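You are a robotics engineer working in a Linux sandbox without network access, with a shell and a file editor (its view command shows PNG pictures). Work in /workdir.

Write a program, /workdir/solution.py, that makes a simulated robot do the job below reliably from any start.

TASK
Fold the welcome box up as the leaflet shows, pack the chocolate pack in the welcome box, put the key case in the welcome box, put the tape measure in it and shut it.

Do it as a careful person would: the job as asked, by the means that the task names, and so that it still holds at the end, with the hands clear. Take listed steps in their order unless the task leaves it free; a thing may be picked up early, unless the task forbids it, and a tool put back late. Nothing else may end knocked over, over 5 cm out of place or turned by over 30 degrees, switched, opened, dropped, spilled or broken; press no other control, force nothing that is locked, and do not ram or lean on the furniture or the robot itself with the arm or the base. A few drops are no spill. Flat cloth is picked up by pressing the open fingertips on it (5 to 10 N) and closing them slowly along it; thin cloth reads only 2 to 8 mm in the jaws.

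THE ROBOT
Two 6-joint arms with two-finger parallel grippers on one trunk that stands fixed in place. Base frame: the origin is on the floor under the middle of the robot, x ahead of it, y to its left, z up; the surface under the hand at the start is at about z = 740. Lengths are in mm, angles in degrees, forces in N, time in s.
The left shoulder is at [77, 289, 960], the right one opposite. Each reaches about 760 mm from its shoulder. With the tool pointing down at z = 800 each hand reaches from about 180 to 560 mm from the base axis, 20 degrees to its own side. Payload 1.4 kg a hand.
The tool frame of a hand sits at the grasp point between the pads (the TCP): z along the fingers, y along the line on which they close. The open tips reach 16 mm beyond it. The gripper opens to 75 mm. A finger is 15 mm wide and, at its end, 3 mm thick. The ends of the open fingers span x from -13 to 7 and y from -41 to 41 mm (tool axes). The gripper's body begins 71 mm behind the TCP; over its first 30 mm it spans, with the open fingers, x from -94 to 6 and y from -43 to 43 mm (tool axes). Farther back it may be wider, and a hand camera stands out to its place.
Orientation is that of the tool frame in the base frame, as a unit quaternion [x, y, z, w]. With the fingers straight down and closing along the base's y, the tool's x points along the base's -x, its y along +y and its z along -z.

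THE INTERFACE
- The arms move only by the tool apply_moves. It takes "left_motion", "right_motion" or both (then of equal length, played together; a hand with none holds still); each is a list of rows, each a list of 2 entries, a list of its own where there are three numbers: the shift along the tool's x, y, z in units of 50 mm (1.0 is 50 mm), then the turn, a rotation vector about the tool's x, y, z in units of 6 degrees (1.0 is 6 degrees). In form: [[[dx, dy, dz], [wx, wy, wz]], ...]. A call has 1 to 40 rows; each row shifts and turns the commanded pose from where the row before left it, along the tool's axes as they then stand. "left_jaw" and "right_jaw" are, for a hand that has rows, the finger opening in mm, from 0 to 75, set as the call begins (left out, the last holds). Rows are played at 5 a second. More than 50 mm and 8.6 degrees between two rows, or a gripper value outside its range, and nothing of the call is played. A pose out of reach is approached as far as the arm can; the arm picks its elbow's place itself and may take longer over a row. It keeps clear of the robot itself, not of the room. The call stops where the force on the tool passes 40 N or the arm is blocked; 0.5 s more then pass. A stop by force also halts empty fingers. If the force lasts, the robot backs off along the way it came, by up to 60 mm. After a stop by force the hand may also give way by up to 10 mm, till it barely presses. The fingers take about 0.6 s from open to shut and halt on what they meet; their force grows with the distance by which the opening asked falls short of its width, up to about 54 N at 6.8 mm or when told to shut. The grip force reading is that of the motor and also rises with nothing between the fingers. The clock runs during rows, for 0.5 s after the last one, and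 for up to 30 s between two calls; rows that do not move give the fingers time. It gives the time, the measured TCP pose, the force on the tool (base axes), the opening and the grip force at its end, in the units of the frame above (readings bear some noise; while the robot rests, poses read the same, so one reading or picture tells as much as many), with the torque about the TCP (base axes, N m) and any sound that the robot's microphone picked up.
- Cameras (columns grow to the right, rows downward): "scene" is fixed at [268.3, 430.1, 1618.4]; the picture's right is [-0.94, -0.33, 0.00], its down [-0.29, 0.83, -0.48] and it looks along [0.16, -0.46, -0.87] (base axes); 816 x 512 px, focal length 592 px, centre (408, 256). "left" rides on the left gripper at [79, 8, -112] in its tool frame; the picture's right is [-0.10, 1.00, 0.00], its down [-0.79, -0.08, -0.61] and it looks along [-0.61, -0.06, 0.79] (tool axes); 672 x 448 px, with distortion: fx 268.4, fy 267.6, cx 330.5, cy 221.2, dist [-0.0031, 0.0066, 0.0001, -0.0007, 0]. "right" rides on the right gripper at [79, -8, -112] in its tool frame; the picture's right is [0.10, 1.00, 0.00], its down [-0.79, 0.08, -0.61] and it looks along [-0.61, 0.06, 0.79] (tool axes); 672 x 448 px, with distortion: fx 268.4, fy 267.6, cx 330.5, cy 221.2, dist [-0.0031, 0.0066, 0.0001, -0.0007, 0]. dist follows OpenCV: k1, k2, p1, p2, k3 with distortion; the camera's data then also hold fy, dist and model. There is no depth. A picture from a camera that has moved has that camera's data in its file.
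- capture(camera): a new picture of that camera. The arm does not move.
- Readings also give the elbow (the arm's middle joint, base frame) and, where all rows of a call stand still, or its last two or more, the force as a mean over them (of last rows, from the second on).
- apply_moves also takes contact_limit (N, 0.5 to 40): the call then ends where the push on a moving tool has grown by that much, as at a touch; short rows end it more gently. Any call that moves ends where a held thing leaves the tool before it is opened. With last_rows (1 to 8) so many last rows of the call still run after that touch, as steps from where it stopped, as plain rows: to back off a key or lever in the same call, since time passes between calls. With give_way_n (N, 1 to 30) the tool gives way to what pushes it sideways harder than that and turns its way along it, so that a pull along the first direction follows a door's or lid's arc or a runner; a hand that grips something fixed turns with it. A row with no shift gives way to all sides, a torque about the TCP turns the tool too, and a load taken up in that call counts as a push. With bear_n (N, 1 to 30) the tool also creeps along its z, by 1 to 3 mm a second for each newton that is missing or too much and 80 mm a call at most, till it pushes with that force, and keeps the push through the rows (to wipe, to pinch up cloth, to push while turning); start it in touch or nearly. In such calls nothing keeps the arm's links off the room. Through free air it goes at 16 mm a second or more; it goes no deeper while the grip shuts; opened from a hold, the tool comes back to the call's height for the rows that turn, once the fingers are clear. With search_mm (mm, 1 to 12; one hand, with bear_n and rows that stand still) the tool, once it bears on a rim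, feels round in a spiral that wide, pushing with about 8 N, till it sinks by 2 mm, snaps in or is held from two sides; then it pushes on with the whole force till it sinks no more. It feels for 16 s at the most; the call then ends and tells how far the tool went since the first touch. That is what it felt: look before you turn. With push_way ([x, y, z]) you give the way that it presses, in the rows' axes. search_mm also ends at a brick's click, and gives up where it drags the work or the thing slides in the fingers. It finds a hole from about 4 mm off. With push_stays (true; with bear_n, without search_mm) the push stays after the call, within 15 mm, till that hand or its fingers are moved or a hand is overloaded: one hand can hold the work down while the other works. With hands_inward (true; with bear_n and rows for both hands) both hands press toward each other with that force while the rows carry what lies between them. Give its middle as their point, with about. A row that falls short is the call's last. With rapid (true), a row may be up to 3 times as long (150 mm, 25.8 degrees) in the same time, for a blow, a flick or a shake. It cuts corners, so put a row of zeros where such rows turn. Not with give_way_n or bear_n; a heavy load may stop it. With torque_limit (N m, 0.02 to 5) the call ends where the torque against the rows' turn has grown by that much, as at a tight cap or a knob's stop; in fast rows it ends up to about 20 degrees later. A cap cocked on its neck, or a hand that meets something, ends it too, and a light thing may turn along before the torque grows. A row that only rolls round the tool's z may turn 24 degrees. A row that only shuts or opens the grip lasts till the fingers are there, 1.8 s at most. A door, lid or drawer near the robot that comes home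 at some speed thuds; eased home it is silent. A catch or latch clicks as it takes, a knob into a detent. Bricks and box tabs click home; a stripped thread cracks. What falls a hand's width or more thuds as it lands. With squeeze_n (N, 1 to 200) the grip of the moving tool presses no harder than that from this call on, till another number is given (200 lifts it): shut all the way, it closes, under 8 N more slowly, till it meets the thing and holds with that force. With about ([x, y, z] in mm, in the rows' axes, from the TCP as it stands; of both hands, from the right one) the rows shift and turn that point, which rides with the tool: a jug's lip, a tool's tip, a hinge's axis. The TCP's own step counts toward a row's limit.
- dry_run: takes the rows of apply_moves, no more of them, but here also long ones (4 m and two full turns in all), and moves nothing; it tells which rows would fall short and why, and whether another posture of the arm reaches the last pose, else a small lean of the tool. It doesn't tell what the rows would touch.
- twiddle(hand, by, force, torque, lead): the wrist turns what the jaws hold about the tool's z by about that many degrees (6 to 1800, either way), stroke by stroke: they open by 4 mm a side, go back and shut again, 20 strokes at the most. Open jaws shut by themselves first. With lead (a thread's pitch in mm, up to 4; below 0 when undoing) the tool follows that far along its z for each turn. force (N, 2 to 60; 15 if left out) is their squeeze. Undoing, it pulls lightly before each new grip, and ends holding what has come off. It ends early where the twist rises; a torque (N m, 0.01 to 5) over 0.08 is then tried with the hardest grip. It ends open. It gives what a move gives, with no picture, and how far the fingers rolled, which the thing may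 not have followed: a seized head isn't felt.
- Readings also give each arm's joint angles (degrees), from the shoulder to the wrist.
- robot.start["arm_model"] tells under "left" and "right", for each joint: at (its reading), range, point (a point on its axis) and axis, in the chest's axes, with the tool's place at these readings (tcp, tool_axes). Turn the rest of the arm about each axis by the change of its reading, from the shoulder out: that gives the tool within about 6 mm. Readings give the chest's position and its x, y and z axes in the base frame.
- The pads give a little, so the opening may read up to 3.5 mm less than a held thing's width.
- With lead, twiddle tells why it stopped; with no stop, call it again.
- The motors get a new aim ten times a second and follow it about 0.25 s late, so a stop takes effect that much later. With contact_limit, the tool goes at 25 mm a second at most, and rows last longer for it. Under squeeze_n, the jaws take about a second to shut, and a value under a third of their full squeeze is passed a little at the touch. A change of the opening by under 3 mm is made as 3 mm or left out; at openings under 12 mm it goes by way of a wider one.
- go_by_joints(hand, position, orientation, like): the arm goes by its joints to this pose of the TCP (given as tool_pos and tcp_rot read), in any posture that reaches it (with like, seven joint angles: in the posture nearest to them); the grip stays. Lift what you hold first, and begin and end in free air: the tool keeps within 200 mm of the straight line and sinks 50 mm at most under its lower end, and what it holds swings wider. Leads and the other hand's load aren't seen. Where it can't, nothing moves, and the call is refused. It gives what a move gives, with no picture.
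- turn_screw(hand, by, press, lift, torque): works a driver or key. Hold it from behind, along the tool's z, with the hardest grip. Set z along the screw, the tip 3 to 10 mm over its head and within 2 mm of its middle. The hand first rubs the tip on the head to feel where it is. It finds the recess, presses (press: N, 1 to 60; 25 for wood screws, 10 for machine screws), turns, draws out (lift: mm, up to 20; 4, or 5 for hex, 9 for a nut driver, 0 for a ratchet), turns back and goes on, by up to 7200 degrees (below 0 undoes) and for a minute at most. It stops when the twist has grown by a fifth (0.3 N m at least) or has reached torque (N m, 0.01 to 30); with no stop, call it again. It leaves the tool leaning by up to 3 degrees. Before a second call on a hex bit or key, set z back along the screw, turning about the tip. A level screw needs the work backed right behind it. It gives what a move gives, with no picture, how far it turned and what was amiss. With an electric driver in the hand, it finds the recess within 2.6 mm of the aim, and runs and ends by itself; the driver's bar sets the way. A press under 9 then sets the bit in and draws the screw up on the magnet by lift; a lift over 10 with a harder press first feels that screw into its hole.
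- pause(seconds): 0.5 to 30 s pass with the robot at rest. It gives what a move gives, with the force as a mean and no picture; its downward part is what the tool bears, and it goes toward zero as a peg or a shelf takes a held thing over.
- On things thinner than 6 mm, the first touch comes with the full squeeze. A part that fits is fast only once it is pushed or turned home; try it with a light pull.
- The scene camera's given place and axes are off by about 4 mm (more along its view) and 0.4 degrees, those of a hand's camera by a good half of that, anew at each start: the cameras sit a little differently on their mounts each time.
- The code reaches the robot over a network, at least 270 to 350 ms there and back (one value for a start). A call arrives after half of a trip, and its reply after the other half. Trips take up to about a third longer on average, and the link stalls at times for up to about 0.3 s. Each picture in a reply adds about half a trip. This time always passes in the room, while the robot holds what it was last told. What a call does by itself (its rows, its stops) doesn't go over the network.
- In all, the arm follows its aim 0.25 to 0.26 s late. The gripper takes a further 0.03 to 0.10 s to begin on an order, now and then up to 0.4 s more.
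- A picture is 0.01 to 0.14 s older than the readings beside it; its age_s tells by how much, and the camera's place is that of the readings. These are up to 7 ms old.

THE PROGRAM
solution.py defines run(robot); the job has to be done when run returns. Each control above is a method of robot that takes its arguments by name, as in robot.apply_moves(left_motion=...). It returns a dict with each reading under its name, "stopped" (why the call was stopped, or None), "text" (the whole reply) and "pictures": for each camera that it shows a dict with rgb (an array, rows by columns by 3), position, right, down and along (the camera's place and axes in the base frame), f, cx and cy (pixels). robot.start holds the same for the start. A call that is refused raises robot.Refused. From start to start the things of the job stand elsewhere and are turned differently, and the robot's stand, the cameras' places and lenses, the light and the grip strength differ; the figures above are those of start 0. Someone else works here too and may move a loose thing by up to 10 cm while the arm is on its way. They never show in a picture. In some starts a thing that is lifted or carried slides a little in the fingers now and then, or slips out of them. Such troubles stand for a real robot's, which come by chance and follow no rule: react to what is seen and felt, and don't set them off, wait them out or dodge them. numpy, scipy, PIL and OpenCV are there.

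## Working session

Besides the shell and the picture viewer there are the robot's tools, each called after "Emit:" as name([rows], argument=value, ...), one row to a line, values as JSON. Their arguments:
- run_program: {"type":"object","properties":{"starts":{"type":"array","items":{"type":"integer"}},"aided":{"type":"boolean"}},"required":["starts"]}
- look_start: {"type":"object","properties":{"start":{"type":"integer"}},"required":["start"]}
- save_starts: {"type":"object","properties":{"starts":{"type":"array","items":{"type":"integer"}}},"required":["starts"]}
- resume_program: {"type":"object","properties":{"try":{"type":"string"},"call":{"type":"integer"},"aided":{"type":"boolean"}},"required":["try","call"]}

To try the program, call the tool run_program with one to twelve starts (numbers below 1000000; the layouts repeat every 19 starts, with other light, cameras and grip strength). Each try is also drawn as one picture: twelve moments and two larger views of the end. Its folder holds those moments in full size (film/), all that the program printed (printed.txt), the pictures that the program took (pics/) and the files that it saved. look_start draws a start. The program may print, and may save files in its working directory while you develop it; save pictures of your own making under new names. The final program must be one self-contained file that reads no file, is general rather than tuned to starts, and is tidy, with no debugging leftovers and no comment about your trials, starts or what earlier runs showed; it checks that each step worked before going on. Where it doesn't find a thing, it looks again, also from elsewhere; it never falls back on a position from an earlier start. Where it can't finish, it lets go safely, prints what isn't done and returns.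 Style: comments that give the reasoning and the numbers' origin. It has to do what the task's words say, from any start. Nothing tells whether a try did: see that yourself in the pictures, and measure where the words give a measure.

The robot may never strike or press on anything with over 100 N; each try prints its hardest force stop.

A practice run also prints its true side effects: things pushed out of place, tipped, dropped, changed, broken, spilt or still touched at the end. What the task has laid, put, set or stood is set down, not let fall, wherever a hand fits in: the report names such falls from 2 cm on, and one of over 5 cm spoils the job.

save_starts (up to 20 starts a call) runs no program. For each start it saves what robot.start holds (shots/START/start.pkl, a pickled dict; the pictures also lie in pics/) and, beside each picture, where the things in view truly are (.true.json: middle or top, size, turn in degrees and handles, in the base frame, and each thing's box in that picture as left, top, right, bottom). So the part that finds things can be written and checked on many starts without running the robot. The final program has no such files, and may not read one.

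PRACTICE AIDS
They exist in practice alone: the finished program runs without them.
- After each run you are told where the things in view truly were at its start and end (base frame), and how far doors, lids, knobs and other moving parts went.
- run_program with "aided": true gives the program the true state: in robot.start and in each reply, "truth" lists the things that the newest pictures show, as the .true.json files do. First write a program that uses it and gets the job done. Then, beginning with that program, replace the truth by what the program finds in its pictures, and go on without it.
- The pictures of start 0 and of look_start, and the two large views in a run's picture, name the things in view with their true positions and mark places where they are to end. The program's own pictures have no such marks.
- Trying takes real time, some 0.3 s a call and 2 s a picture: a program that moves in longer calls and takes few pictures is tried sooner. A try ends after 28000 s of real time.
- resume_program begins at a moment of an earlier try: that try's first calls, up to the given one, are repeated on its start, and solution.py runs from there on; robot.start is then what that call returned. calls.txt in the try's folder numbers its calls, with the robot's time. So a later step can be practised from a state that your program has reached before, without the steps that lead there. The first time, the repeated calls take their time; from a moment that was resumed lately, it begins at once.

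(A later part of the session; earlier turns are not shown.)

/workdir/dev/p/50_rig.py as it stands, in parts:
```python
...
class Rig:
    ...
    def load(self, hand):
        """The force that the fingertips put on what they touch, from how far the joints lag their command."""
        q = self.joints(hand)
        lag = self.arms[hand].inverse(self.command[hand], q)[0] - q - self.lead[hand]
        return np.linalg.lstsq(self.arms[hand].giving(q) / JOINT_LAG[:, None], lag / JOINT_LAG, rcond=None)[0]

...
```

```bash
cd /workdir; cat dev/p/85_items.py dev/p/90_lid.py dev/p/99_run.py
```

```text
# ---------------------------------------------------------------- the things to be packed

def item_outline(name, place):
    length, width = ITEMS[name][:2]
    return carry(box_at(place), np.array([[1, 1, 0], [-1, 1, 0], [-1, -1, 0], [1, -1, 0]]) * [length / 2, width / 2, 0])[:, :2]


def grip_at(point, yaw, pitch):
    return resting(point, attitude(yaw, pitch))


def choose_grip(rig, name, place):
    """The hand, yaw and pitch that take the thing across its width with the least lean; None if it is out of reach."""
    length, width = ITEMS[name][:2]
    hand = "left" if place[1] > rig.belief.box()[1, 3] else "right"
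    poses = panel_poses(rig.angles)
    points, _, owners = edge_points(PANELS, 15, True)
    card = carry(rig.belief.box(), [carry(poses[owner], point) for point, owner in zip(points, owners)])
    best = (0, None)
    for pitch in (10, 20, 30, 40):
        for yaw in (place[2] + np.arange(0, 360, 90 if length == width else 180) + 180) % 360 - 180:
            low, high = (grip_at([*place[:2], TABLE + z], yaw, pitch) for z in (3, 60))
            room = min(rig.posture(hand, low)[1], rig.posture(hand, high)[1], 16)
            # The corners of the gripper's body and the camera have to stay off the box.
            body = carry(low, [[x, y, -70] for x in (-94, -45, 6) for y in (-60, 60)] + [[90, 0, -115]])
            clear = min(np.linalg.norm(body[:, None] - card, axis=2).min(), 35)
            worth = room - 2 - pitch / 10 + (clear - 35) / 4 + 9
            if room > 3 and worth > best[0]:
                best = (worth, (hand, yaw, pitch))
    return best[1]


def rake(rig, name, place, to):
    """Pull a thing that lies too far out toward `to`, with the half open fingers set down behind it."""
    hand = "left" if place[1] > rig.belief.box()[1, 3] else "right"
    way = unit(np.r_[place[:2] - to, 0])
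    behind = ((item_outline(name, place) - place[:2]) @ way[:2]).max()
    yaw, stroke = np.degrees(np.arctan2(way[1], way[0])), np.linalg.norm(place[:2] - to)

    def fork(distance, height):
        return grip_at([*(place[:2] + distance * way[:2]), TABLE + height], yaw, pitch)

    for pitch in range(20, 61, 5):
        if min(rig.posture(hand, fork(behind + 32, z))[1] for z in (3, 45)) > 5:
            break
    rig.travel({hand: [rig.eased(hand, fork(0, 130)), fork(behind + 32, 45)]}, jaws={hand: 28})
    rig.move({hand: [fork(behind + 32, 4), fork(behind + 8 - stroke, 4), fork(behind + 22 - stroke, 6)]}, 70)
    rig.move({hand: fork(behind + 22 - stroke, 60)})
    rig.travel({hand: rig.eased(hand, fork(-stroke, 150))})


def pick(rig, name, free):
    """Take a thing and lift it by 3 cm. Gives the hand and its pitch; `free` maps the room on the table."""
    width, squeeze = ITEMS[name][1:3]
    place = find_item(rig, name)
    for _ in range(6):
        grip = choose_grip(rig, name, place)
        if grip is None:
            rake(rig, name, place, free.spot(name, place))
            place = find_item(rig, name)
            continue
        hand, yaw, pitch = grip
        hover = grip_at([*place[:2], TABLE + 60], yaw, pitch)
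        far = np.linalg.norm(gap(rig.goal[hand], hover)[:3]) > 40 or np.linalg.norm(gap(rig.goal[hand], hover)[3:]) > 30
        rig.travel({hand: [rig.eased(hand, pose(60 * UP) @ hover)] * int(far) + [hover]}, jaws={hand: 75}, wait=1)
        # The thing may have been moved meanwhile, so it only counts as found when it is seen from right above.
        seen = sight_item(rig, name, rig.look(hand))
        if seen is None:
            place = find_item(rig, name)
            continue
        step = 90 if ITEMS[name][0] == width else 180
        yaw += (seen[2] - yaw + step / 2) % step - step / 2
        moved, place = np.linalg.norm(seen[:2] - place[:2]), seen
        rig.items[name] = place
        if moved < 20 and abs(yaw - grip[1]) < 15:
            break
    else:
        raise Snag(f"the {name} could not be reached")
    rig.move({hand: grip_at([*place[:2], TABLE + 26], yaw, pitch)})
    rig.settle(hand, within=1.2)
    rig.move({hand: grip_at([*place[:2], TABLE + 3], yaw, pitch)}, 60)
    rig.move({hand: rig.goal[hand]}, jaws={hand: 0}, wait=12, squeeze_n=squeeze)
    state(rig, 'grip %.1f %.1f' % (rig.width(hand), rig.reply[hand + '_grip_force']), [hand])  # dev
    if abs(rig.width(hand) - width + 1) > 5:
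        raise Snag(f"the fingers missed the {name}")
    rig.move({hand: pose(27 * UP) @ rig.goal[hand]}, 80, holding=True)
    check_held(rig, hand, name)
    return hand, pitch


def check_held(rig, hand, name):
    if rig.width(hand) < ITEMS[name][1] - 7:
        raise Snag(f"the {name} slipped out of the fingers")


def set_down(rig, hand, name, T, rise):
    """Lower the held thing from just above T until it lies, let it go and rise."""
    rig.settle(hand, within=1.2)
    check_held(rig, hand, name)
    rig.move({hand: pose(-2 * UP) @ T}, 30)
    state(rig, 'down', [hand])  # dev
    rig.move({}, jaws={hand: ITEMS[name][1] + 9}, wait=3)
    rig.move({hand: [pose(20 * UP) @ T, rig.eased(hand, pose(rise * UP) @ T)]}, squeeze_n=200)


class FreeRoom:
    """A map of the table that tells how far each place is from everything that the box and the hands will sweep."""

    CELL, CORNER = 4.0, np.array([0.0, -800.0])

    def __init__(self, rig, outlines, nearest):
        self.rig, self.outlines, self.nearest = rig, outlines, nearest

    def distances(self, outlines):
        free = np.ones((250, 400), np.uint8)
        for outline in outlines:
            cv2.fillPoly(free, [np.round((outline - self.CORNER) / self.CELL).astype(np.int32)[:, ::-1]], 0)
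        return self.CELL * cv2.distanceTransform(free, cv2.DIST_L2, 5)

    def in_the_way(self, name):
        return (self.distances(self.outlines)[self.distances([item_outline(name, self.rig.items[name])]) == 0] < 16).any()

    def spot(self, name, place):
        """The nearest place that is clear for this thing and within easy reach."""
        others = [item_outline(other, p) for other, p in self.rig.items.items() if other != name]
        x, y = self.CELL * np.mgrid[:250, :400] + self.CORNER[:, None, None]
        room = np.minimum(self.distances(self.outlines), self.distances(others) - 12) - np.hypot(*ITEMS[name][:2]) / 2
        reach = np.hypot(x - 60, y - 300 * np.sign(place[1] - self.rig.belief.box()[1, 3]))
        lack = np.maximum(22 - room, 0) + np.maximum(reach - 450, 0) + np.maximum(self.nearest - x, 0)
        best = np.unravel_index((np.hypot(x - place[0], y - place[1]) + 20 * lack).argmin(), x.shape)
        return np.array([x[best], y[best]])


def swept_outlines(start, turned, home):
    """What the blank and the fingers that lift its flaps cover of the table while it is folded."""
    def drawn(place, lines):
        return [carry(box_at(place), [[*p[:2], 0] for p in line])[:, :2] for line in lines]

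    flat = [line for *_, line in PANELS.values()]
    sides = [line for name, (*_, line) in PANELS.items() if name.split()[-1] in ("floor", "outer", "top", "inner")]
    outlines = drawn(turned, [[(300, -45), (365, -45), (365, 45), (300, 45)]])
    outlines += drawn(home, [[(-45, -305), (45, -305), (45, 305), (-45, 305)]])
    for place in swing_places(start, turned):
        outlines += drawn(place, flat)
    for place in np.linspace(turned, home, 10):
        outlines += drawn(place, sides)
    return outlines


def set_aside(rig, name, free):
    """Move a thing out of the blank's way, carrying it low."""
    hand, pitch = pick(rig, name, free)
    spot = free.spot(name, rig.items[name])
    yaw = np.degrees(np.arctan2(spot[1] - 300 * SIDE[hand], spot[0] - 60)) - 30 * SIDE[hand]
    T = grip_at([*spot, TABLE + 3], yaw, pitch)
    carry_level(rig, hand, [pose(27 * UP) @ T, pose(10 * UP) @ T])
    set_down(rig, hand, name, T, 130)
    rig.items[name] = np.array([*spot, yaw])


def carry_level(rig, hand, stops):
    """Carry a thing by way of these poses; the hand only turns about the upright, and never through its blind side."""
    path, last = [], rig.goal[hand]
    for T in stops:
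        was, now = [(np.degrees(np.arctan2(-P[0, 1], P[1, 1])) + 40 * SIDE[hand] + 180) % 360 for P in (last, T)]
        for t in (0.25, 0.5, 0.75, 1):
            path.append(rig.eased(hand, tip_at((1 - t) * carry(last, TIP) + t * carry(T, TIP),
                                               turn(t * (now - was) * UP) @ last[:3, :3]), 2))
        last = T
    rig.move({hand: path}, 130, holding=True)


def pack(rig, name, free):
    """Lay a thing along the middle of the box, on top of those that are in it."""
    hand, pitch = pick(rig, name, free)
    here = rig.tip(hand)

    def over(v, z):
        return grip_at(carry(rig.belief.box(), [4, v * SIDE[hand], z]), place_of(rig.belief.box())[2] - 90 * SIDE[hand], pitch)

    # The thing is brought low to the box's side and lifted only there, so that it would not fall far.
    beside = np.clip(carry(inv(rig.belief.box()), here)[1] * SIDE[hand], 0, 200)
    height = CARD + THICKNESS * len(rig.packed) + 3
    carry_level(rig, hand, [over(max(beside, 185), 32), over(max(beside, 185) - 10, 96), over(0, 96), over(0, height + 14)])
    set_down(rig, hand, name, over(0, height), 105 - height)
    del rig.items[name]


# ---------------------------------------------------------------- the lid

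def tuck_frame(lid, tuck):
    return lid_frame(lid) @ pose([0, 0, LID], turn([0, -tuck, 0]))


def both(function):
    return {hand: function(hand) for hand in HANDS}


def open_lid(rig):
    """Bend the lid back, out of the way of the hands that pack."""
    hand, other = HANDS

    def holder(z):
        return floor_holder(rig, other, z)

    def against(lid):
        return inbox(rig, hand, carry(lid_frame(lid), [-7, 50, 100]), 0, 40, 78)

    rig.travel({other: holder(110), hand: inbox(rig, hand, (-20, 120, 180), 0, 40, 78)}, jaws=dict.fromkeys(HANDS, 0))
    rig.move({other: holder(15), hand: against(rig.angles["lid"] + 15)})
    rig.hold_down(other, holder(5), 15)
    angles = np.linspace(rig.angles["lid"], -50, 5)
    rig.angles["lid"] = -22
    rig.move({hand: [against(a) for a in angles]}, 100, push={hand: [box_vector(rig, hand, 2 * lid_frame(a)[:3, 0]) for a in angles]})
    rig.wait(8)
    rig.move({hand: [against(a) for a in (-30, -10, 10)]}, push={hand: np.zeros((3, 3))})
    rig.let_up()
    rig.move({other: [holder(20), holder(120)], hand: [against(10), inbox(rig, hand, (-10, 150, 180), 0, 30, 78)]}, 160)
    rig.belief.box_moved(4, 2)


def swing_wings(rig):
    """Pinch both wings and fold them in. The hands' pulls cancel, so the box needs no holding."""
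    lid = rig.angles["lid"]
    begin = both(lambda hand: rig.angles[hand + " wing"] + 8)

    def wing(hand, angle, lid, *place):
        return on_wing(rig, hand, angle, lid, 90, *place)

    rig.travel(both(lambda h: wing(h, begin[h], lid, 90, 70)), jaws=dict.fromkeys(HANDS, 50))
    rig.move(both(lambda h: wing(h, begin[h], lid)), 80)
    rig.move({}, jaws=dict.fromkeys(HANDS, 0), wait=4)
    state(rig, 'pinch %.1f %.1f' % (rig.width('left'), rig.width('right')))  # dev
    if min(rig.width(hand) for hand in HANDS) < 1:
        raise Snag("the fingers missed a wing")
    rig.angles.update({"lid": 3, "left wing": 52, "right wing": 52})
    rig.move(both(lambda h: [wing(h, a, lid) for a in np.linspace(begin[h], 98, 7)[1:]]), 140, push=dict.fromkeys(HANDS, -2 * UP))
    # The lid is brought upright on the way, where the next step reaches it best.
    rig.move(both(lambda h: [wing(h, 98, a) for a in np.linspace(lid, 16, 4)[1:]]), 80, push=dict.fromkeys(HANDS, -3 * UP))
    state(rig, 'up')  # dev
    rig.wait(7)
    rig.move(both(lambda h: [wing(h, a, 6) for a in (85, 70, 55)]), 150, push=dict.fromkeys(HANDS, np.zeros(3)))
    rig.move({}, jaws=dict.fromkeys(HANDS, 24), wait=2)
    rig.move(both(lambda h: wing(h, 55, 6, 80, 70)))
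    rig.belief.box_moved(5, 3)


def clamp_wings(rig):
    """Squeeze each wing almost flat against the lid between the jaws, so that it then stands square."""
    lid = rig.angles["lid"]

    def clamp(hand, depth, opening, space, yaw, lid=lid):
        """The tips `depth` past the lid's side edge, the rear finger `space` behind the lid."""
        middle = space - opening / 2
        point = (depth * sind(yaw) + middle * cosd(yaw), 92.5 - depth * cosd(yaw) + middle * sind(yaw), 64)
        return rig.belief.box() @ lid_frame(lid) @ sided(hand, point, yaw - 90, 57)

    rig.travel(both(lambda h: clamp(h, -70, 46, 0, 10)), jaws=dict.fromkeys(HANDS, 46))
    rig.move(both(lambda h: clamp(h, -45, 46, 12, -10)))
    rig.move(both(lambda h: [clamp(h, -10, 46, 12, -10), clamp(h, 12, 46, 12, -10), clamp(h, 32, 46, 8, -2)]), 60)
    state(rig, 'in')  # dev
    rig.angles.update({"lid": 8, "left wing": 90, "right wing": 90})
    for opening in (36, 28, 20):
        rig.move(both(lambda h: clamp(h, 32, opening, 2, 0)), 60, jaws=dict.fromkeys(HANDS, opening), wait=2)
    rig.move(both(lambda h: clamp(h, 32, 20, 2, 0, 12)), 100)
    state(rig, 'clamped')  # dev
    rig.wait(SET_TIME)
    rig.move(both(lambda h: clamp(h, 32, 40, 5, 0, 10)), jaws=dict.fromkeys(HANDS, 40), wait=2)
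    rig.move(both(lambda h: [clamp(h, -15, 40, 5, 0, 10), clamp(h, -60, 40, 0, 0, 10)]), 80)
    rig.belief.box_moved(5, 3)


def crease_tuck(rig):
    """Fold the tuck flap. The lid is leant back as the flap comes down, or the wrist could not follow it."""
    hand, other = HANDS
    lid, tuck = rig.angles["lid"], rig.angles["tuck"]

    def on_tuck(lid, tuck, v=60.0, radius=33.0):
        return rig.belief.box() @ tuck_frame(lid, tuck) @ sided(hand, (0, v, radius), -90, 36)

    rig.travel({other: on_front(rig, other, 90, 105), hand: on_tuck(lid, tuck, 125, 75)}, jaws={other: 30, hand: 50})
    rig.move({other: on_front(rig, other, 90), hand: on_tuck(lid, tuck)}, 100)
    rig.move({}, jaws=dict.fromkeys(HANDS, 0), wait=4)
    state(rig, 'pinch %.1f %.1f' % (rig.width('left'), rig.width('right')))  # dev
    if min(rig.width(h) for h in HANDS) < 1:
        raise Snag("the fingers missed the tuck flap or the front wall")
    rig.angles.update(lid=-2, tuck=46)
    stations = [s for s in ((9, 20), (2, 40), (-6, 60), (-15, 80), (-24, 100)) if s[1] > tuck + 8]
    rig.move({hand: [on_tuck(*s) for s in stations]}, 100)
    state(rig, 'creased')  # dev
    rig.wait(8)
    rig.move({hand: [on_tuck(-15, 80), on_tuck(-4, 62)]}, 140)
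    rig.move({}, jaws={hand: 30, other: 24}, wait=2)
    rig.move({hand: on_tuck(-4, 62, 125, 75), other: on_front(rig, other, 90, 110)})
    rig.belief.box_moved(4, 2)


def shut_lid(rig):
    """Close the lid with the open jaws astride the tuck's crease: one finger keeps the flap bent in while the other
    brings the lid down. The second hand stands behind the back wall, or the box would slide away."""
    hand, other = HANDS

    def fork(point, opening, tilt, finger):
        """The front (-1) or rear (1) fingertip on `point`, the line of the jaws rising by `tilt` toward the back."""
        middle = point - finger * opening / 2 * np.array([cosd(tilt), 0, sind(tilt)])
        return inbox(rig, hand, (middle[0], 10, middle[2] + 3.5), -90, 40, 90 + tilt)

    def on_tuck(lid, tuck, opening, radius=34.0, off=2.0):
        return fork(carry(tuck_frame(lid, tuck), [off, 0, radius]), opening, 15, -1)

    def on_lid(lid, off=1.5):
        return fork(carry(lid_frame(lid), [off, 0, 65]), 75, 10, 1)

    def press(lid, tuck, newtons):
        return box_vector(rig, hand, -newtons * tuck_frame(lid, tuck)[:3, 0])

    def backstop(u, v, z):
        return rig.belief.box() @ pose([u, 0, z], turn([0, 15, 0])) @ sided(other, (0, v, 0), -80, 45)

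    def resist():
        return box_vector(rig, other, (np.clip(rig.firmer(other) @ rig.belief.box()[:3, 0], -7, 0), 0, 0))

    begin = np.array([rig.angles["lid"], rig.angles["tuck"]])
    rig.travel({hand: [inbox(rig, hand, (0, 140, 270), -90, 50), on_tuck(*begin, 60, 30, 35)],
                other: [backstop(70, 200, 140)]}, jaws={hand: 60, other: 0})
    stations = np.linspace([*begin, 0], [43, 68, 2.6], 5)
    rig.angles.update(lid=90, tuck=90)
    rig.move({hand: [on_tuck(*s[:2], 60) for s in stations]}, 70, push={hand: [press(*s) for s in stations]})
    state(rig, 'half', [hand])  # dev
    rig.move({other: [backstop(80, 120, 70), backstop(80, 10, 58), backstop(67, 10, 58)]})
    rig.move({hand: [on_tuck(44, 85, 60), on_tuck(45, 100, 60)]}, 60,
             push={hand: [press(44, 85, 3.5), press(45, 100, 4.5)], other: box_vector(rig, other, (-3, 0, 0))})
    state(rig, '100')  # dev
    # The flap's end clears the front wall at a lid angle of 54 to 58 degrees if it is bent by 108 or more.
    for lid, tuck, radius, opening, extra in ((46, 111, 34, 60, (0.8, 0, 0)), (48, 112, 34, 46, (0, 0, 0)), (56, 111, 34, 43, (0, 0, -0.5)),
                                              (63, 111, 32, 43, (0, 0, -0.5)), (70, 109, 29, 43, (0, 0, -0.5))):
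        rig.move({hand: on_tuck(lid, tuck, opening, radius)}, 50, jaws={hand: opening}, wait=1,
                 push={hand: rig.firmer(hand) + box_vector(rig, hand, extra), other: resist()})
        state(rig, str((lid, tuck)))  # dev
    rig.move({hand: on_lid(70)}, 50, jaws={hand: 75}, push={hand: -4 * UP, other: np.zeros(3)}, wait=1)
    rig.move({hand: [on_lid(a) for a in (76, 83, 90)]}, 60, push={hand: [-6 * UP] * 3})
    rig.move({}, push={hand: -14 * UP})
    state(rig, 'pressed')  # dev
    rig.wait(SET_TIME)
    rig.move({}, push={hand: np.zeros(3)})
    rig.move({hand: on_lid(90, 70), other: backstop(88, 70, 90)}, 80)
    rig.belief.box_moved(6, 4)


# ---------------------------------------------------------------- the job

WALL_UP, EAR_IN, WING_IN = 76, 76, 84     # least angles at which the next fold still clears these panels


def achieve(rig, what, done, step, look=inspect, tries=4):
    """Repeat a step until a look shows it done."""
    for _ in range(tries):
        if done():
            return
        log('>>', what)  # dev
        mark(rig, what)  # dev
        try:
            step()
        except Snag as snag:
            print(f"{what}: {snag}; trying again")
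            log('SNAG', snag)  # dev
            back_off(rig)
            rig.belief.box_moved(15, 8)
        look(rig)
    if not done():
        raise GiveUp(what)


def stands_at(rig, goal, shift, angle):
    miss = abs(place_of(rig.belief.box()) - goal)
    return miss[:2].max() < shift and miss[2] < angle


def fold_box(rig, turned, home):
    angles = rig.angles
    achieve(rig, "turning the blank", lambda: stands_at(rig, turned, 25, 8), lambda: swing_blank(rig, turned))
    achieve(rig, "folding the back wall", lambda: angles["back"] >= WALL_UP
            or angles["left back ear"] > 50  # dev
            , lambda: fold_back(rig))
    achieve(rig, "folding the front wall", lambda: angles["front"] >= WALL_UP
            or angles["left back ear"] > 50  # dev
            , lambda: fold_front(rig))
    achieve(rig, "turning the box back", lambda: stands_at(rig, home, 15, 6), lambda: shift_box(rig, home), tries=6)
    for hand in HANDS:
        achieve(rig, f"folding the {hand} ears", lambda: min(angles[f"{hand} {wall} ear"] for wall in ("front", "back")) >= EAR_IN,
                lambda: fold_ears(rig, hand))
    for hand in HANDS:
        achieve(rig, "straightening the box", lambda: stands_at(rig, home, 22, 8), lambda: shift_box(rig, home))
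        achieve(rig, f"rolling the {hand} side wall", lambda: rig.locked[hand] >= 2, lambda: fold_side(rig, hand))
        # With one side locked the back wall stands firm, and the lid can be bent out of the hands' way.
        achieve(rig, "opening the lid", lambda: angles["lid"] < -10, lambda: open_lid(rig))


def close_box(rig, home):
    angles = rig.angles

    def wings():
        return min(angles[hand + " wing"] for hand in HANDS)

    def straighten():
        achieve(rig, "straightening the box", lambda: stands_at(rig, home, 15, 5), lambda: shift_box(rig, home))

    straighten()
    achieve(rig, "folding the wings", lambda: wings() >= 35, lambda: swing_wings(rig))
    straighten()
    achieve(rig, "squaring the wings", lambda: wings() >= WING_IN, lambda: clamp_wings(rig))
    straighten()
    achieve(rig, "folding the tuck flap", lambda: angles["tuck"] >= 36, lambda: crease_tuck(rig))
    achieve(rig, "shutting the lid", lambda: angles["lid"] >= 85, lambda: shut_lid(rig), tries=1)


def job(rig):
    if not hasattr(rig, 'begun'):  # dev
        survey(rig)
        rig.begun = place_of(rig.belief.box())
        gauge(rig)  # dev
        rig.items, rig.packed = {}, []
        for name in ITEMS:
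            find_item(rig, name)
    start = rig.begun
    # The arms fold best about 400 mm ahead; a blank that lies farther out is a sign of a table that begins farther out.
    ahead = max(400.0, start[0] - 45)
    turned, home = np.array([ahead, 0, 90 if start[2] > 0 else -90]), np.array([ahead + 5, 0, 0])
    free = FreeRoom(rig, swept_outlines(start, turned, home), max(300, start[0] - 70))
    if rig.angles['front'] < 20:  # dev
        for name in ITEMS:
            achieve(rig, f"moving the {name} aside", lambda: not free.in_the_way(name), lambda: set_aside(rig, name, free),
                    lambda rig: find_item(rig, name))
    if min(rig.locked.values()) < 2:  # dev
        if rig.angles['back'] > 60: turned = place_of(rig.belief.box())  # dev
        fold_box(rig, turned, home)
    free.outlines = [carry(box_at(home), [[-80, -160, 0], [140, -160, 0], [140, 160, 0], [-80, 160, 0]])[:, :2]]
    for name in ITEMS:
        achieve(rig, f"packing the {name}", lambda: name in rig.packed, lambda: pack(rig, name, free),
                lambda rig: check_packed(rig, name))
    close_box(rig, home)
```

```bash
cd /workdir; cat dev/stub.py dev/dbg.py dev/dumps.py
```

```text
ITEMS = {"chocolate pack": (110, 50, 8), "key case": (95, 48, 14), "tape measure": (52, 52, 14)}
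THICKNESS = 16.0
_NAMES = {'front wall': 'front', 'back wall': 'back', 'lid': 'lid', 'tuck flap': 'tuck'}
for _s in HANDS:
    for _a, _b in (('front ear', 'front ear'), ('back ear', 'back ear'), ('outer wall', 'outer'), ('wall top', 'top'), ('inner wall', 'inner'), ('lid wing', 'wing')): _NAMES[_s + ' ' + _a] = _s + ' ' + _b
def known(rig, name): return rig.robot.known.get(name)
def true_place(rig):
    b = known(rig, 'welcome box'); return np.array([*b['centre'][:2], (b['yaw'] + 90 + 180) % 360 - 180])
def gauge(rig):
    rig.gauge = rig.belief.box() @ inv(box_at(true_place(rig))); log('gauge', place_of(rig.belief.box()) - true_place(rig))
def dump(rig, kind, pictures, **more):
    rig.dumps = getattr(rig, 'dumps', 0) + 1
    d = dict(kind=kind, n=rig.robot.n, gauge=getattr(rig, 'gauge', None), known=dict(rig.robot.known), fresh=dict(rig.robot.fresh), angles=dict(rig.angles), place=place_of(rig.belief.box()),
             cov=rig.belief.cov[-3:, -3:].copy(), camera=dict(rig.camera), widths={h: rig.width(h) for h in HANDS}, tools={h: rig.where(h) for h in HANDS}, packed=list(getattr(rig, 'packed', [])),
             pictures=[(p.name, {**{k: v for k, v in p.raw.items() if k != 'rgb'}, 'png': cv2.imencode('.png', p.raw['rgb'])[1]}, rig.viewpoint(p)(rig.belief.mean)) for p in pictures], **more)
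    pickle.dump(d, open('d%03d_%s.pkl' % (rig.robot.n, kind), 'wb'))
_init = Picture.__init__
def _keep(self, name, data):
    _init(self, name, data); self.raw = data
Picture.__init__ = _keep
def fit_box(rig, pictures):
    dump(rig, 'box', pictures)
    p = place_of(rig.gauge @ box_at(true_place(rig))); was = rig.belief.mean[-1]
    if abs((p[2] - was + 180) % 360 - 180) > 90: p[2] = (p[2] + 360) % 360 - 180
    rig.belief.mean[-3:] = p
    for k, v in _NAMES.items():
        t = known(rig, 'welcome box ' + k)
        if t and rig.robot.fresh['welcome box ' + k] >= rig.robot.n - 5: rig.angles[v] = t['now']
def true_item(rig, name):
    t = known(rig, name); return place_of(rig.gauge @ box_at([*t['centre'][:2], t['yaw']]))
def find_item(rig, name):
    if rig.robot.fresh.get(name, -9) < rig.robot.n: dump(rig, 'find', [rig.look('scene')], name=name)
    rig.items[name] = true_item(rig, name); return rig.items[name]
def sight_item(rig, name, picture):
    dump(rig, 'item', [picture], name=name)
    return true_item(rig, name) if rig.robot.fresh[name] == rig.robot.n else None
def check_packed(rig, name):
    inspect(rig)
    p = carry(inv(rig.belief.box()), [*true_item(rig, name)[:2], 0]); log(name, known(rig, name), p)
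    if abs(p[0]) < 50 and abs(p[1]) < 90: rig.packed.append(name)
def mark(rig, what):
    checkpoint(rig, '%03d' % rig.robot.n)
def run(robot):
    rig = restore(robot) if 'CKPT' in globals() else Rig(Counting(robot))
    try: job(rig)
    except (GiveUp, Snag) as e: log('GAVE UP', repr(e)); print('gave up', e)
    except Exception: log(traceback.format_exc()); raise
    log('end', truth(rig), 't', rig.reply['time_s'])


import pickle, base64, time, traceback
np.set_printoptions(precision=1, suppress=True, linewidth=200)
_LOG = open('log.txt', 'w')
def log(*a):
    print(*a, file=_LOG); _LOG.flush()
class Counting:
    def __init__(s, robot, n=0):
        s._r, s.n, s.start, s.Refused, s.truth, s.calls = robot, n, robot.start, robot.Refused, robot.start.get('truth'), []
        s.known = {t['name']: t for t in s.truth or []}; s.fresh = dict.fromkeys(s.known, n)
    def __getattr__(s, name):
        f = getattr(s._r, name)
        def call(**kw):
            s.n += 1
            r = f(**kw)
            s.truth = r.get('truth') or s.truth
            for t in r.get('truth') or []: s.known[t['name']] = t; s.fresh[t['name']] = s.n
            if r.get('stopped'): log('   #%d STOPPED' % s.n, r['stopped'], r['left_force'], r['right_force'])
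            ex = [l for l in r['text'].split('\n') if not l.startswith(('time_s', 'left_', 'right_', 'left joints', 'right joints', 'chest', 'taken', 'truth', 'stopped', 'stops so far'))]
            if ex and name != 'capture': log('   #%d' % s.n, ex)
            return r
        return call
_ABB = {'front wall': 'F', 'back wall': 'B', 'lid': 'lid', 'tuck flap': 'tuck'}
for _s in ('left', 'right'):
    for _a, _b in (('front ear', 'fe'), ('back ear', 'be'), ('outer wall', 'o'), ('wall top', 't'), ('inner wall', 'i'), ('lid wing', 'w')): _ABB[_s + ' ' + _a] = _s[0].upper() + _b
def truth(rig):
    tr = rig.robot.truth or []
    d = {_ABB[t['name'][12:]]: round(t['now']) for t in tr if 'now' in t}
    b = [t for t in tr if t['name'] == 'welcome box']
    return ' '.join('%s=%d' % (k, d[k]) for k in _ABB.values() if k in d and d[k] != 0) + (' box %d,%d,%d y%d t%d' % (*b[0]['centre'], b[0]['yaw'] + 90, b[0].get('tilt', 0)) if b else '')
def vec(v, n=0): return '(' + ','.join('%.*f' % (n, x) for x in v).replace('-0,', '0,') + ')'
def state(rig, label='', hands=HANDS):
    B = inv(rig.belief.box()); s = ''
    for h in hands:
        w = carry(B @ rig.where(h), TIP); g = carry(B @ rig.goal[h], TIP)
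        s += ' %s %s d%s F%s' % (h[0].upper(), vec(w), vec(w - g), vec(B[:3, :3] @ rig.load(h), 1))
    if rig.holder: s += ' H%s' % vec(rig.force(rig.holder))
    log('#%d %s%s | %s' % (rig.robot.n, label, s, truth(rig)))
def snap(rig, label, *cams):
    for c in cams or ('scene',):
        r = rig.robot.capture(camera=c)['pictures'][c]
        cv2.imwrite('s%03d_%s_%s.png' % (rig.robot.n, label, c[0]), r['rgb'][..., ::-1])
    state(rig, label)
def checkpoint(rig, name, extra=None):
    d = {k: v for k, v in rig.__dict__.items() if k not in ('robot', 'reply', 'arms', 'belief')}
    d['reply'] = {k: v for k, v in rig.reply.items() if k not in ('pictures', 'truth')}
    pickle.dump(dict(d=d, arms={h: a.__dict__ for h, a in rig.arms.items()}, belief=rig.belief.__dict__, n=rig.robot.n, extra=extra, known=rig.robot.known), open('ck_%s.pkl' % name, 'wb'))
def restore(robot):
    c = pickle.loads(base64.b64decode(CKPT)); rig = Rig.__new__(Rig); rig.__dict__.update(c['d'])
    rig.robot = Counting(robot, c['n']); rig.arms = {}
    rig.robot.known = {**c.get('known', {}), **rig.robot.known}; rig.robot.fresh = {**dict.fromkeys(rig.robot.known, 0), **rig.robot.fresh}
    for h, a in c['arms'].items():
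        rig.arms[h] = Arm.__new__(Arm); rig.arms[h].__dict__.update(a)
    rig.belief = Belief(); rig.belief.__dict__.update(c['belief']); rig.extra = c['extra']
    if not hasattr(rig, 'clicks'): rig.clicks, rig.astray = 0, True
    if not hasattr(rig, 'push'): rig.push = {h: np.zeros(3) for h in HANDS}
    return rig
def true_angles(rig):
    return {t['name'][12:].replace(' wall', '').replace(' flap', '').replace('wall top', 'top').replace('lid wing', 'wing'): t['now'] for t in rig.robot.truth if 'now' in t}
def true_box(rig):
    b = [t for t in rig.robot.truth if t['name'] == 'welcome box'][0]
    return pose([*b['centre'][:2], TABLE], turn([0, 0, b['yaw'] + 90]))
import pickle, cv2, numpy as np, glob
def load(f):
    d=pickle.load(open(f,'rb'))
    for name,data,cam in d['pictures']: data['rgb']=cv2.imdecode(data['png'],1)
    return d
```

```bash
cd /workdir; ls runs | tail -20; ls runs/061_start5 | head -80 | tr '\n' ' '; cat dev/vt.py; cat dev/dry.py; nproc
```

```text
047_start2
048_start2
049_start2
050_start2
051_start2
052_start2
053_start2
054_start2
055_start2
056_start2
057_start2
058_start2
059_start2
060_start2
061_start1
061_start5
062_start1
063_start1
064_start1
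065_start1
calls.txt ck_038.pkl ck_053.pkl ck_064.pkl ck_097.pkl ck_119.pkl ck_128.pkl ck_137.pkl ck_156.pkl ck_175.pkl ck_236.pkl ck_248.pkl ck_297.pkl ck_313.pkl ck_333.pkl ck_352.pkl ck_364.pkl ck_377.pkl ck_388.pkl d040_item.pkl d064_box.pkl d097_box.pkl d119_box.pkl d128_box.pkl d137_box.pkl d156_box.pkl d175_box.pkl d187_box.pkl d236_box.pkl d248_box.pkl d297_box.pkl d299_item.pkl d313_box.pkl d315_item.pkl d333_box.pkl d335_item.pkl d352_box.pkl d364_box.pkl d377_box.pkl d388_box.pkl d406_box.pkl film film.png log.txt pics printed.txt solution.py """Offline test of the box fit on dumps. Modes: -n normal, -p expect the previous state, -x expect the next state, -far"""
import sys, os, time, types; sys.path.insert(0,'/workdir/dev')
from dumps import *
exec("".join(open(f).read() for f in sorted(glob.glob("/workdir/dev/p/[1-5]*.py"))))
np.set_printoptions(precision=1, suppress=True, linewidth=220)
N={'front wall': 'front', 'back wall': 'back', 'lid': 'lid', 'tuck flap': 'tuck'}
for s in HANDS:
    for a, b in (('front ear', 'front ear'), ('back ear', 'back ear'), ('outer wall', 'outer'), ('wall top', 'top'), ('inner wall', 'inner'), ('lid wing', 'wing')): N[s + ' ' + a] = s + ' ' + b
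AB={c:(''.join(w[0] for w in c.split()).capitalize() if ' ' in c else c) for c in CREASES}
def truth_of(d,fresh=6):
    b=d['known']['welcome box']; p=place_of(d['gauge']@box_at([*b['centre'][:2],b['yaw']+90]))
    p[2]=d['place'][2]+(p[2]-d['place'][2]+90)%180-90
    return p,{v:d['known']['welcome box '+k]['now'] for k,v in N.items() if d['fresh'].get('welcome box '+k,-99)>=d['n']-fresh}
def fake(d,place=None,angles=None,seen=None):
    rig=types.SimpleNamespace(belief=Belief(),angles=dict(angles or d['angles']),camera=d['camera'])
    rig.seen=dict(seen or d.get('seen',rig.angles)); t=truth_of(d,999)[1]
    rig.locked=d.get('locked') or {h:2*(t.get(h+' top',0)>80 and t.get(h+' outer',0)>85) for h in HANDS}
    rig.belief.box_seen(d['place'] if place is None else place,d['cov'] if 'locked' in d else np.diag([25,25,9.]))
    cams={n:cam for n,_,cam in d['pictures']}; rig.viewpoint=lambda p:lambda m:cams[p.name]
    return rig,[Picture(n,data) for n,data,_ in d['pictures']]
def draw(fit,d,scale=1):
    ims=[]
    for v,F,(n,data,_) in list(zip(fit.views,fit.frames(fit.state),d['pictures']))[:2]:
        im=cv2.resize((data['rgb'][...,::-1]*(0.6+0.4*v.clear[...,None])).astype(np.uint8),None,fx=scale,fy=scale,interpolation=cv2.INTER_CUBIC)
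        _,_,at,_,e=v.edges(F,2,fit.wanted)
        for p,g in zip(at,e.max(1)): cv2.circle(im,tuple(np.round((p+.5)*scale-.5).astype(int).tolist()),1,(0,255,0) if g>.4 else (0,0,255),-1)
        ims.append(im[:300*scale])
    return np.hstack(ims)
def report(f,fit,d,extra='',lim=2.5):
    p,a=truth_of(d); e={c:fit.state[3+i]-a[c] for i,c in enumerate(CREASES) if c in a}
    for h in HANDS:
        if h+' top' in e and h+' inner' in e: e[h+' inner']+=e.pop(h+' top')
    print(f[-19:-8],fit.state[:3]-p,'q%.2f%s'%(fit.share,' ' if fit.sound else '?'),extra,' '.join('%s=%d%+d'%(AB[c],a[c],round(x)) for c,x in e.items() if abs(x)>lim),fit.table if '-v' in sys.argv else '')
if __name__=='__main__':
    ims=[]; fs=[a for a in sys.argv[1:] if a[0]!='-']; ds=[load(f) for f in fs]; rng=np.random.default_rng(0)
    for k,(f,d) in enumerate(zip(fs,ds)):
        t=time.time(); full=lambda d:{**d['angles'],**truth_of(d,999)[1]}
        prev=full(ds[max(k-1,0)]); nxt=full(ds[min(k+1,len(ds)-1)])
        place=d['place']+rng.uniform(-1,1,3)*([60,60,50] if '-far' in sys.argv else [12,12,7] if '-off' in sys.argv else 0)
        if '-p' in sys.argv: rig,ps=fake(d,place,prev,prev)
        elif '-x' in sys.argv: rig,ps=fake(d,place,nxt,prev)
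        else: rig,ps=fake(d,place,None,prev)
        fit_box(rig,ps); report(f,rig.fit,d,'t%.1f'%(time.time()-t)); ims.append(draw(rig.fit,d))
    cv2.imwrite('/tmp/a.png',np.vstack(ims[:4]))
"""Run the job against a perfect fake robot: checks reach, code errors and (with -c) the clearance of free moves."""
import sys, os, pickle, json, glob, numpy as np, traceback
sys.path.insert(0,'/workdir/dev'); os.chdir('/tmp')
G={}; exec(compile(open('/workdir/solution.py').read(),'/workdir/solution.py','exec'),G)
import clear
Rig=G['Rig']; CHECK=[a[3:].split(',') for a in sys.argv if a.startswith('-c=')]
class R:
    class Refused(Exception): pass
low={}; hits={}
def caller():
    f=[f for f in traceback.extract_stack() if f.filename.endswith('solution.py') and f.name not in ('move','travel','_aim','hold_down','let_up','settle','carry_level')][-1]
    return f.name,f.lineno
def send(self,rows,jaws,holding=False,**options):
    self.robot.n+=1; self.reply=dict(self.reply)
    for h in jaws: self.reply[h+'_grip_width']=jaws[h] if jaws[h] else (49.5 if 'squeeze_n' in options else 2.0)
    if CHECK and caller()[0] in CHECK[0]:
        B=self.belief.box()
        for h in rows:
            if np.linalg.norm(self.push[h])>0: continue
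            for T in rows[h][::2]+rows[h][-1:]:
                w=self.reply[h+'_grip_width']
                for (a,b),d in clear.clearance(h,G['inv'](B)@T,self.angles,0 if w<3 else round(w),8,B).items():
                    if a!='joints': k=hits.setdefault((*caller(),h[0]),{}); k[a,b]=min(d,k.get((a,b),99))
        n=max(len(r) for r in rows.values())
        for i in list(range(0,n,3))+[n-1]:
            P={h:G['inv'](B)@(rows[h][i] if h in rows else self.command[h]) for h in G['HANDS']}
            if np.linalg.norm(P['left'][:3,3]-P['right'][:3,3])<330:
                d=clear.hand_gap(P['left'],P['right'],self.reply['left_grip_width'],self.reply['right_grip_width'],B)
                if d<50: k=hits.setdefault((*caller(),'-'),{}); k['hands','gap']=min(d,k.get(('hands','gap'),99))
    for h in rows:
        T=self.arms[h].forward(self.wanted[h])[0]
        self.reply[h+'_tool_pos']=T[:3,3]; self.reply[h+'_tcp_rot']=G['Rotation'].from_matrix(T[:3,:3]).as_quat()
        q=np.zeros(7); q[G['JOINTS']]=self.wanted[h]; self.reply[h+'_joint angles']=q
        self.command[h]=rows[h][-1]
    if caller()[0]=='lock_side': self.clicks+=1
Rig._play=send; Rig.wait=lambda s,t:None; Rig.take_over=Rig.rest
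row=Rig._aim
def _row(self,hand,q):
    a=self.arms[hand]; c=q+self.lead[hand]+a.giving(q)@self.push[hand]; m=np.minimum(c-a.limits[:,0],a.limits[:,1]-c)
    if m.min()<2.5: k=(*caller(),hand[0],int(m.argmin())); low[k]=min(round(float(m.min()),1),low.get(k,9))
    return row(self,hand,q)
Rig._aim=_row; Rig.look=lambda s,c:None; Rig.firmer=lambda s,h:s.push[h]
for k in ('snap','state','mark','gauge','fit_box','log'): G[k]=lambda *a,**k:None
rake=G['rake']
def _rake(rig,name,place,to): rake(rig,name,place,to); rig.items[name]=np.r_[to,place[2]]; print('  raked',name,place,to)
G['rake']=_rake
aside=G['set_aside']
def _aside(rig,name,free): p=rig.items[name]; aside(rig,name,free); print('  aside',name,p,rig.items[name])
G['set_aside']=_aside
def back(rig): 
    e=sys.exc_info()[1]; print('  SNAG',e,[(f.name,f.lineno) for f in traceback.extract_tb(e.__traceback__) if f.name not in('move','achieve','<lambda>')]); raise G['GiveUp']()
G['back_off']=back; G['print']=lambda *a:None
for n in [int(a) for a in sys.argv[1:] if a[0]!='-']:
    R.start=pickle.load(open('/workdir/shots/%d/start.pkl'%n,'rb')); seen={}
    for f in sorted(glob.glob('/workdir/shots/%d/pics/*.true.json'%n)):
        for t in json.load(open(f))['things']: seen.setdefault(t['name'],t)
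    def survey(rig):
        b=seen['welcome box']; rig.belief.mean[-3:]=[*b['centre'][:2],b['yaw']+90]; rig.move(dict(G['PARK']))
    G['survey']=survey
    G['find_item']=lambda rig,name:rig.items.setdefault(name,np.array([*seen[name]['centre'][:2],seen[name]['yaw']]))
    G['sight_item']=lambda rig,name,p:rig.items[name]
    G['check_packed']=lambda rig,name:(G['inspect'](rig),rig.packed.append(name))
    print(n)
    try: G['job'](Rig(G['Counting'](R())))
    except (G['GiveUp'],G['Snag']) as e: print('  GIVEUP',e,[(f.name,f.lineno) for f in traceback.extract_tb(e.__traceback__)][2:])
print('tight joints:',low)
for k,v in hits.items(): clear.show(k,v)
2
```

View /workdir/start0/pics/000_scene.png

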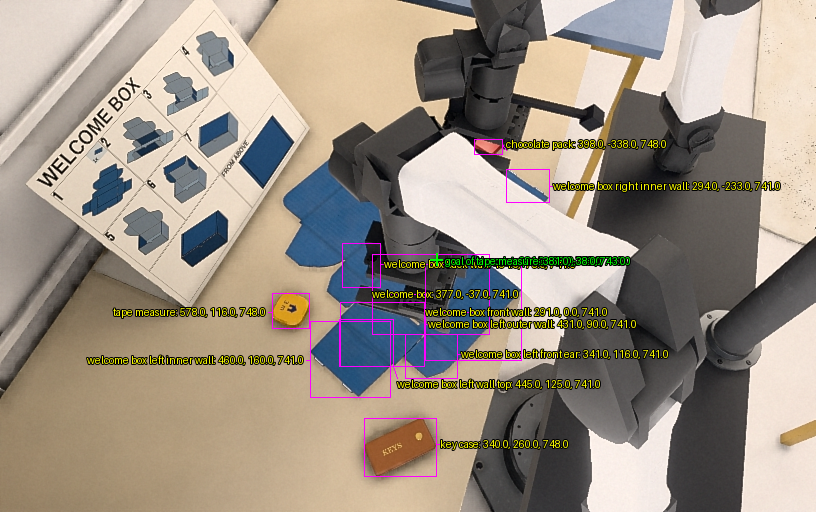

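```bash
cd /workdir; python3 - <<'E'
import json,glob
for n in range(19):
    seen={}
    for f in sorted(glob.glob('shots/%d/pics/*.true.json'%n)):
        for t in json.load(open(f))['things']: seen.setdefault(t['name'],t)
    print(n,' | '.join('%s %d,%d y%d'%(k[:4],*seen[k]['centre'][:2],seen[k]['yaw']+90*(k[0]=='w')) for k in ('welcome box','chocolate pack','key case','tape measure') if k in seen))
E
head -24 runs/061_start5/log.txt | cut -c1-150; grep -n "choc\|key case\|tape" runs/061_start5/log.txt | cut -c1-200; cat dev/it.py
```

```text
0 welc 377,-37 y-23 | choc 398,-338 y-22 | key  340,260 y-136 | tape 578,116 y88
1 welc 394,-95 y18 | choc 463,-464 y-21 | key  566,205 y32 | tape 651,312 y-134
2 welc 370,42 y-8 | choc 313,-299 y97 | key  379,376 y-167 | tape 575,325 y-155
3 welc 471,-100 y-22 | choc 559,-461 y159 | key  399,314 y-151 | tape 472,198 y-135
4 welc 330,34 y4 | choc 320,-344 y159 | key  581,428 y-20 | tape 587,266 y-149
5 welc 352,148 y-26 | choc 512,-251 y112 | key  371,472 y-120 | tape 569,359 y15
6 welc 368,-5 y-6 | choc 411,-416 y-123 | key  436,300 y118 | tape 299,187 y-18
7 welc 355,-33 y-5 | choc 352,-375 y-70 | key  415,371 y-99 | tape 477,241 y-164
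8 welc 350,-25 y5 | choc 347,-386 y97 | key  245,184 y92 | tape 275,328 y81
9 welc 336,64 y7 | choc 487,-270 y-62 | key  304,372 y146 | tape 524,379 y-13
10 welc 389,30 y15 | choc 333,-318 y-169 | key  438,363 y176 | tape 390,494 y154
11 welc 361,5 y15 | choc 364,-328 y-135 | key  660,268 y85 | tape 501,394 y-122
12 welc 400,-141 y12 | choc 462,-485 y-167 | key  412,188 y145 | tape 579,219 y158
13 welc 375,-6 y-33 | choc 323,-543 y-45 | key  352,263 y-52 | tape 503,276 y-90
14 welc 383,-38 y11 | choc 417,-435 y-83 | key  359,399 y151 | tape 543,257 y81
15 welc 391,-114 y-25 | choc 373,-454 y-47 | key  467,248 y-39 | tape 526,130 y97
16 welc 460,-31 y8 | choc 462,-382 y10 | key  684,239 y-138 | tape 435,341 y-34
17 welc 402,-53 y-27 | choc 491,-393 y3 | key  288,214 y101 | tape 464,333 y-91
18 welc 370,1 y27 | choc 333,-336 y11 | key  310,341 y-13 | tape 522,310 y135
[350. 152. -27.] 0.9857980162308386 232 [352.6 153.7 -25.9]
left camera shift [-1.2 -2.1 -1.5]
left 0 0 186 [10.4 -2.  -2.7  1.4 -1.4  0.5] [349.8 152.1 -25.8]
left 1 0 162 [ 1.6  2.1  2.  -0.1 -0.6  0.4] [348.7 151.5 -25.7]
left 2 0 164 [-0.5 -1.5 -0.5 -0.3 -0.3 -0.4] [348.  151.3 -25.7]
left 3 0 167 [0.3 0.7 1.2 0.5 0.  0.2] [348.2 152.  -25.7]
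left 4 0 161 [-0.1  0.2 -0.3 -0.1  0.   0.5] [348.1 152.3 -25.7]
left 5 0 141 [-0.2  0.3 -0.5 -0.2 -0.2  0.1] [348.  152.2 -25.7]
left 6 0 173 [ 0.5 -0.7  0.5 -0.2  0.1 -0.3] [348.  152.1 -25.7]
left 7 0 171 [-0.3  0.1  0.8  0.2 -0.   0.1] [347.8 152.  -25.7]
right camera shift [-1.2 -1.1  1.4]
right 0 10 199 [-4.2 -0.9  1.9  2.2  0.1 -2.6] [347.1 151.2 -25.7]
right 1 0 189 [ 3.2 -0.3  2.3  0.3 -0.2 -0.2] [346.3 150.6 -25.8]
right 2 0 120 [-0.4  0.1 -0.8  0.3  0.   0.2] [345.9 150.5 -25.8]
right 3 10 135 [-1.2 -1.   1.4  0.2  0.2 -0.2] [345.4 150.2 -25.8]
right 4 0 149 [ 0.2  0.1 -0.   0.1 -0.1  0. ] [345.4 150.1 -25.8]
right 5 0 176 [ 0.1  0.8 -0.2  0.   0.   0.2] [345.5 150.2 -25.8]
right 6 10 101 [-1.1  0.6  0.7 -0.1 -0.3 -0.2] [345.3 150.1 -25.8]
right 7 0 173 [-0.6  0.5  0.8  0.   0.2 -0. ] [345.1 150.2 -25.8]
gauge [-6.9  2.2  0.2]
>> moving the chocolate pack aside
#45 grip 49.8 9.1 R (316,-289,1) d(-3,0,-3) F(-0.3,-0.4,0.9) |  box 352,148,741 y-26 t0
#51 down R (381,-467,2) d(-3,-1,0) F(-0.1,0.1,0.0) |  box 352,148,741 y-26 t0
>> turning the blank
21:>> moving the chocolate pack aside
107:>> packing the chocolate pack
111:chocolate pack {'name': 'chocolate pack', 'centre': [428.0, 7.0, 751.0], 'size': [110.0, 50.0, 16.0], 'yaw': -92.0, 'tilt': 0, 'foot_top_z': [743.0, 759.0]} [   1.9    3.1 -740. ]
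112:>> packing the key case
116:key case {'name': 'key case', 'centre': [426.0, 0.0, 767.0], 'size': [95.0, 48.0, 16.0], 'yaw': 88.0, 'tilt': 0, 'foot_top_z': [759.0, 775.0]} [   0.1   -4.  -740. ]
117:>> packing the tape measure
121:tape measure {'name': 'tape measure', 'centre': [425.0, 3.0, 783.0], 'size': [52.0, 52.0, 16.0], 'yaw': -93.0, 'tilt': 0, 'foot_top_z': [775.0, 791.0]} [  -1.1    1.9 -740. ]
import sys,json
exec(open('/workdir/dev/vt.py').read().split("if __name__")[0])
tiles=[]
def test(label,P,cam,truth):
    s=label
    for k in ITEMS:
        t0=time.time(); place,w=locate_item(P,cam,k); t=truth.get(k)
        if place is None: s+=' | %-22s'%('-' if t is None else 'missed'); continue
        e=place-t if t is not None else place; m=90 if k[0]=='t' else 180
        if t is not None: e[2]=(e[2]+m/2)%m-m/2
        s+=' | %.2f %-17s'%(w,('' if t is not None else '!')+','.join('%.0f'%x for x in e))
    print(s)
for a in sys.argv[1:]:
    if a.isdigit():
        st=pickle.load(open('shots/%s/start.pkl'%a,'rb')); th={}
        for f in glob.glob('shots/%s/pics/*.true.json'%a):
            th.update({t['name']:np.array([*t['centre'][:2],t['yaw']]) for t in json.load(open(f))['things'] if t['name'] in ITEMS})
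        P=Picture('scene',st['pictures']['scene']); test('%2s'%a,P,P.given,th)
    else:
        d=load(a); th={k:place_of(d['gauge']@box_at([*d['known'][k]['centre'][:2],d['known'][k]['yaw']])) for k in ITEMS if k in d['known']}
        for n,data,cam in d['pictures']: test(a[5:-4]+' '+n[0],Picture(n,data),cam,th)
```

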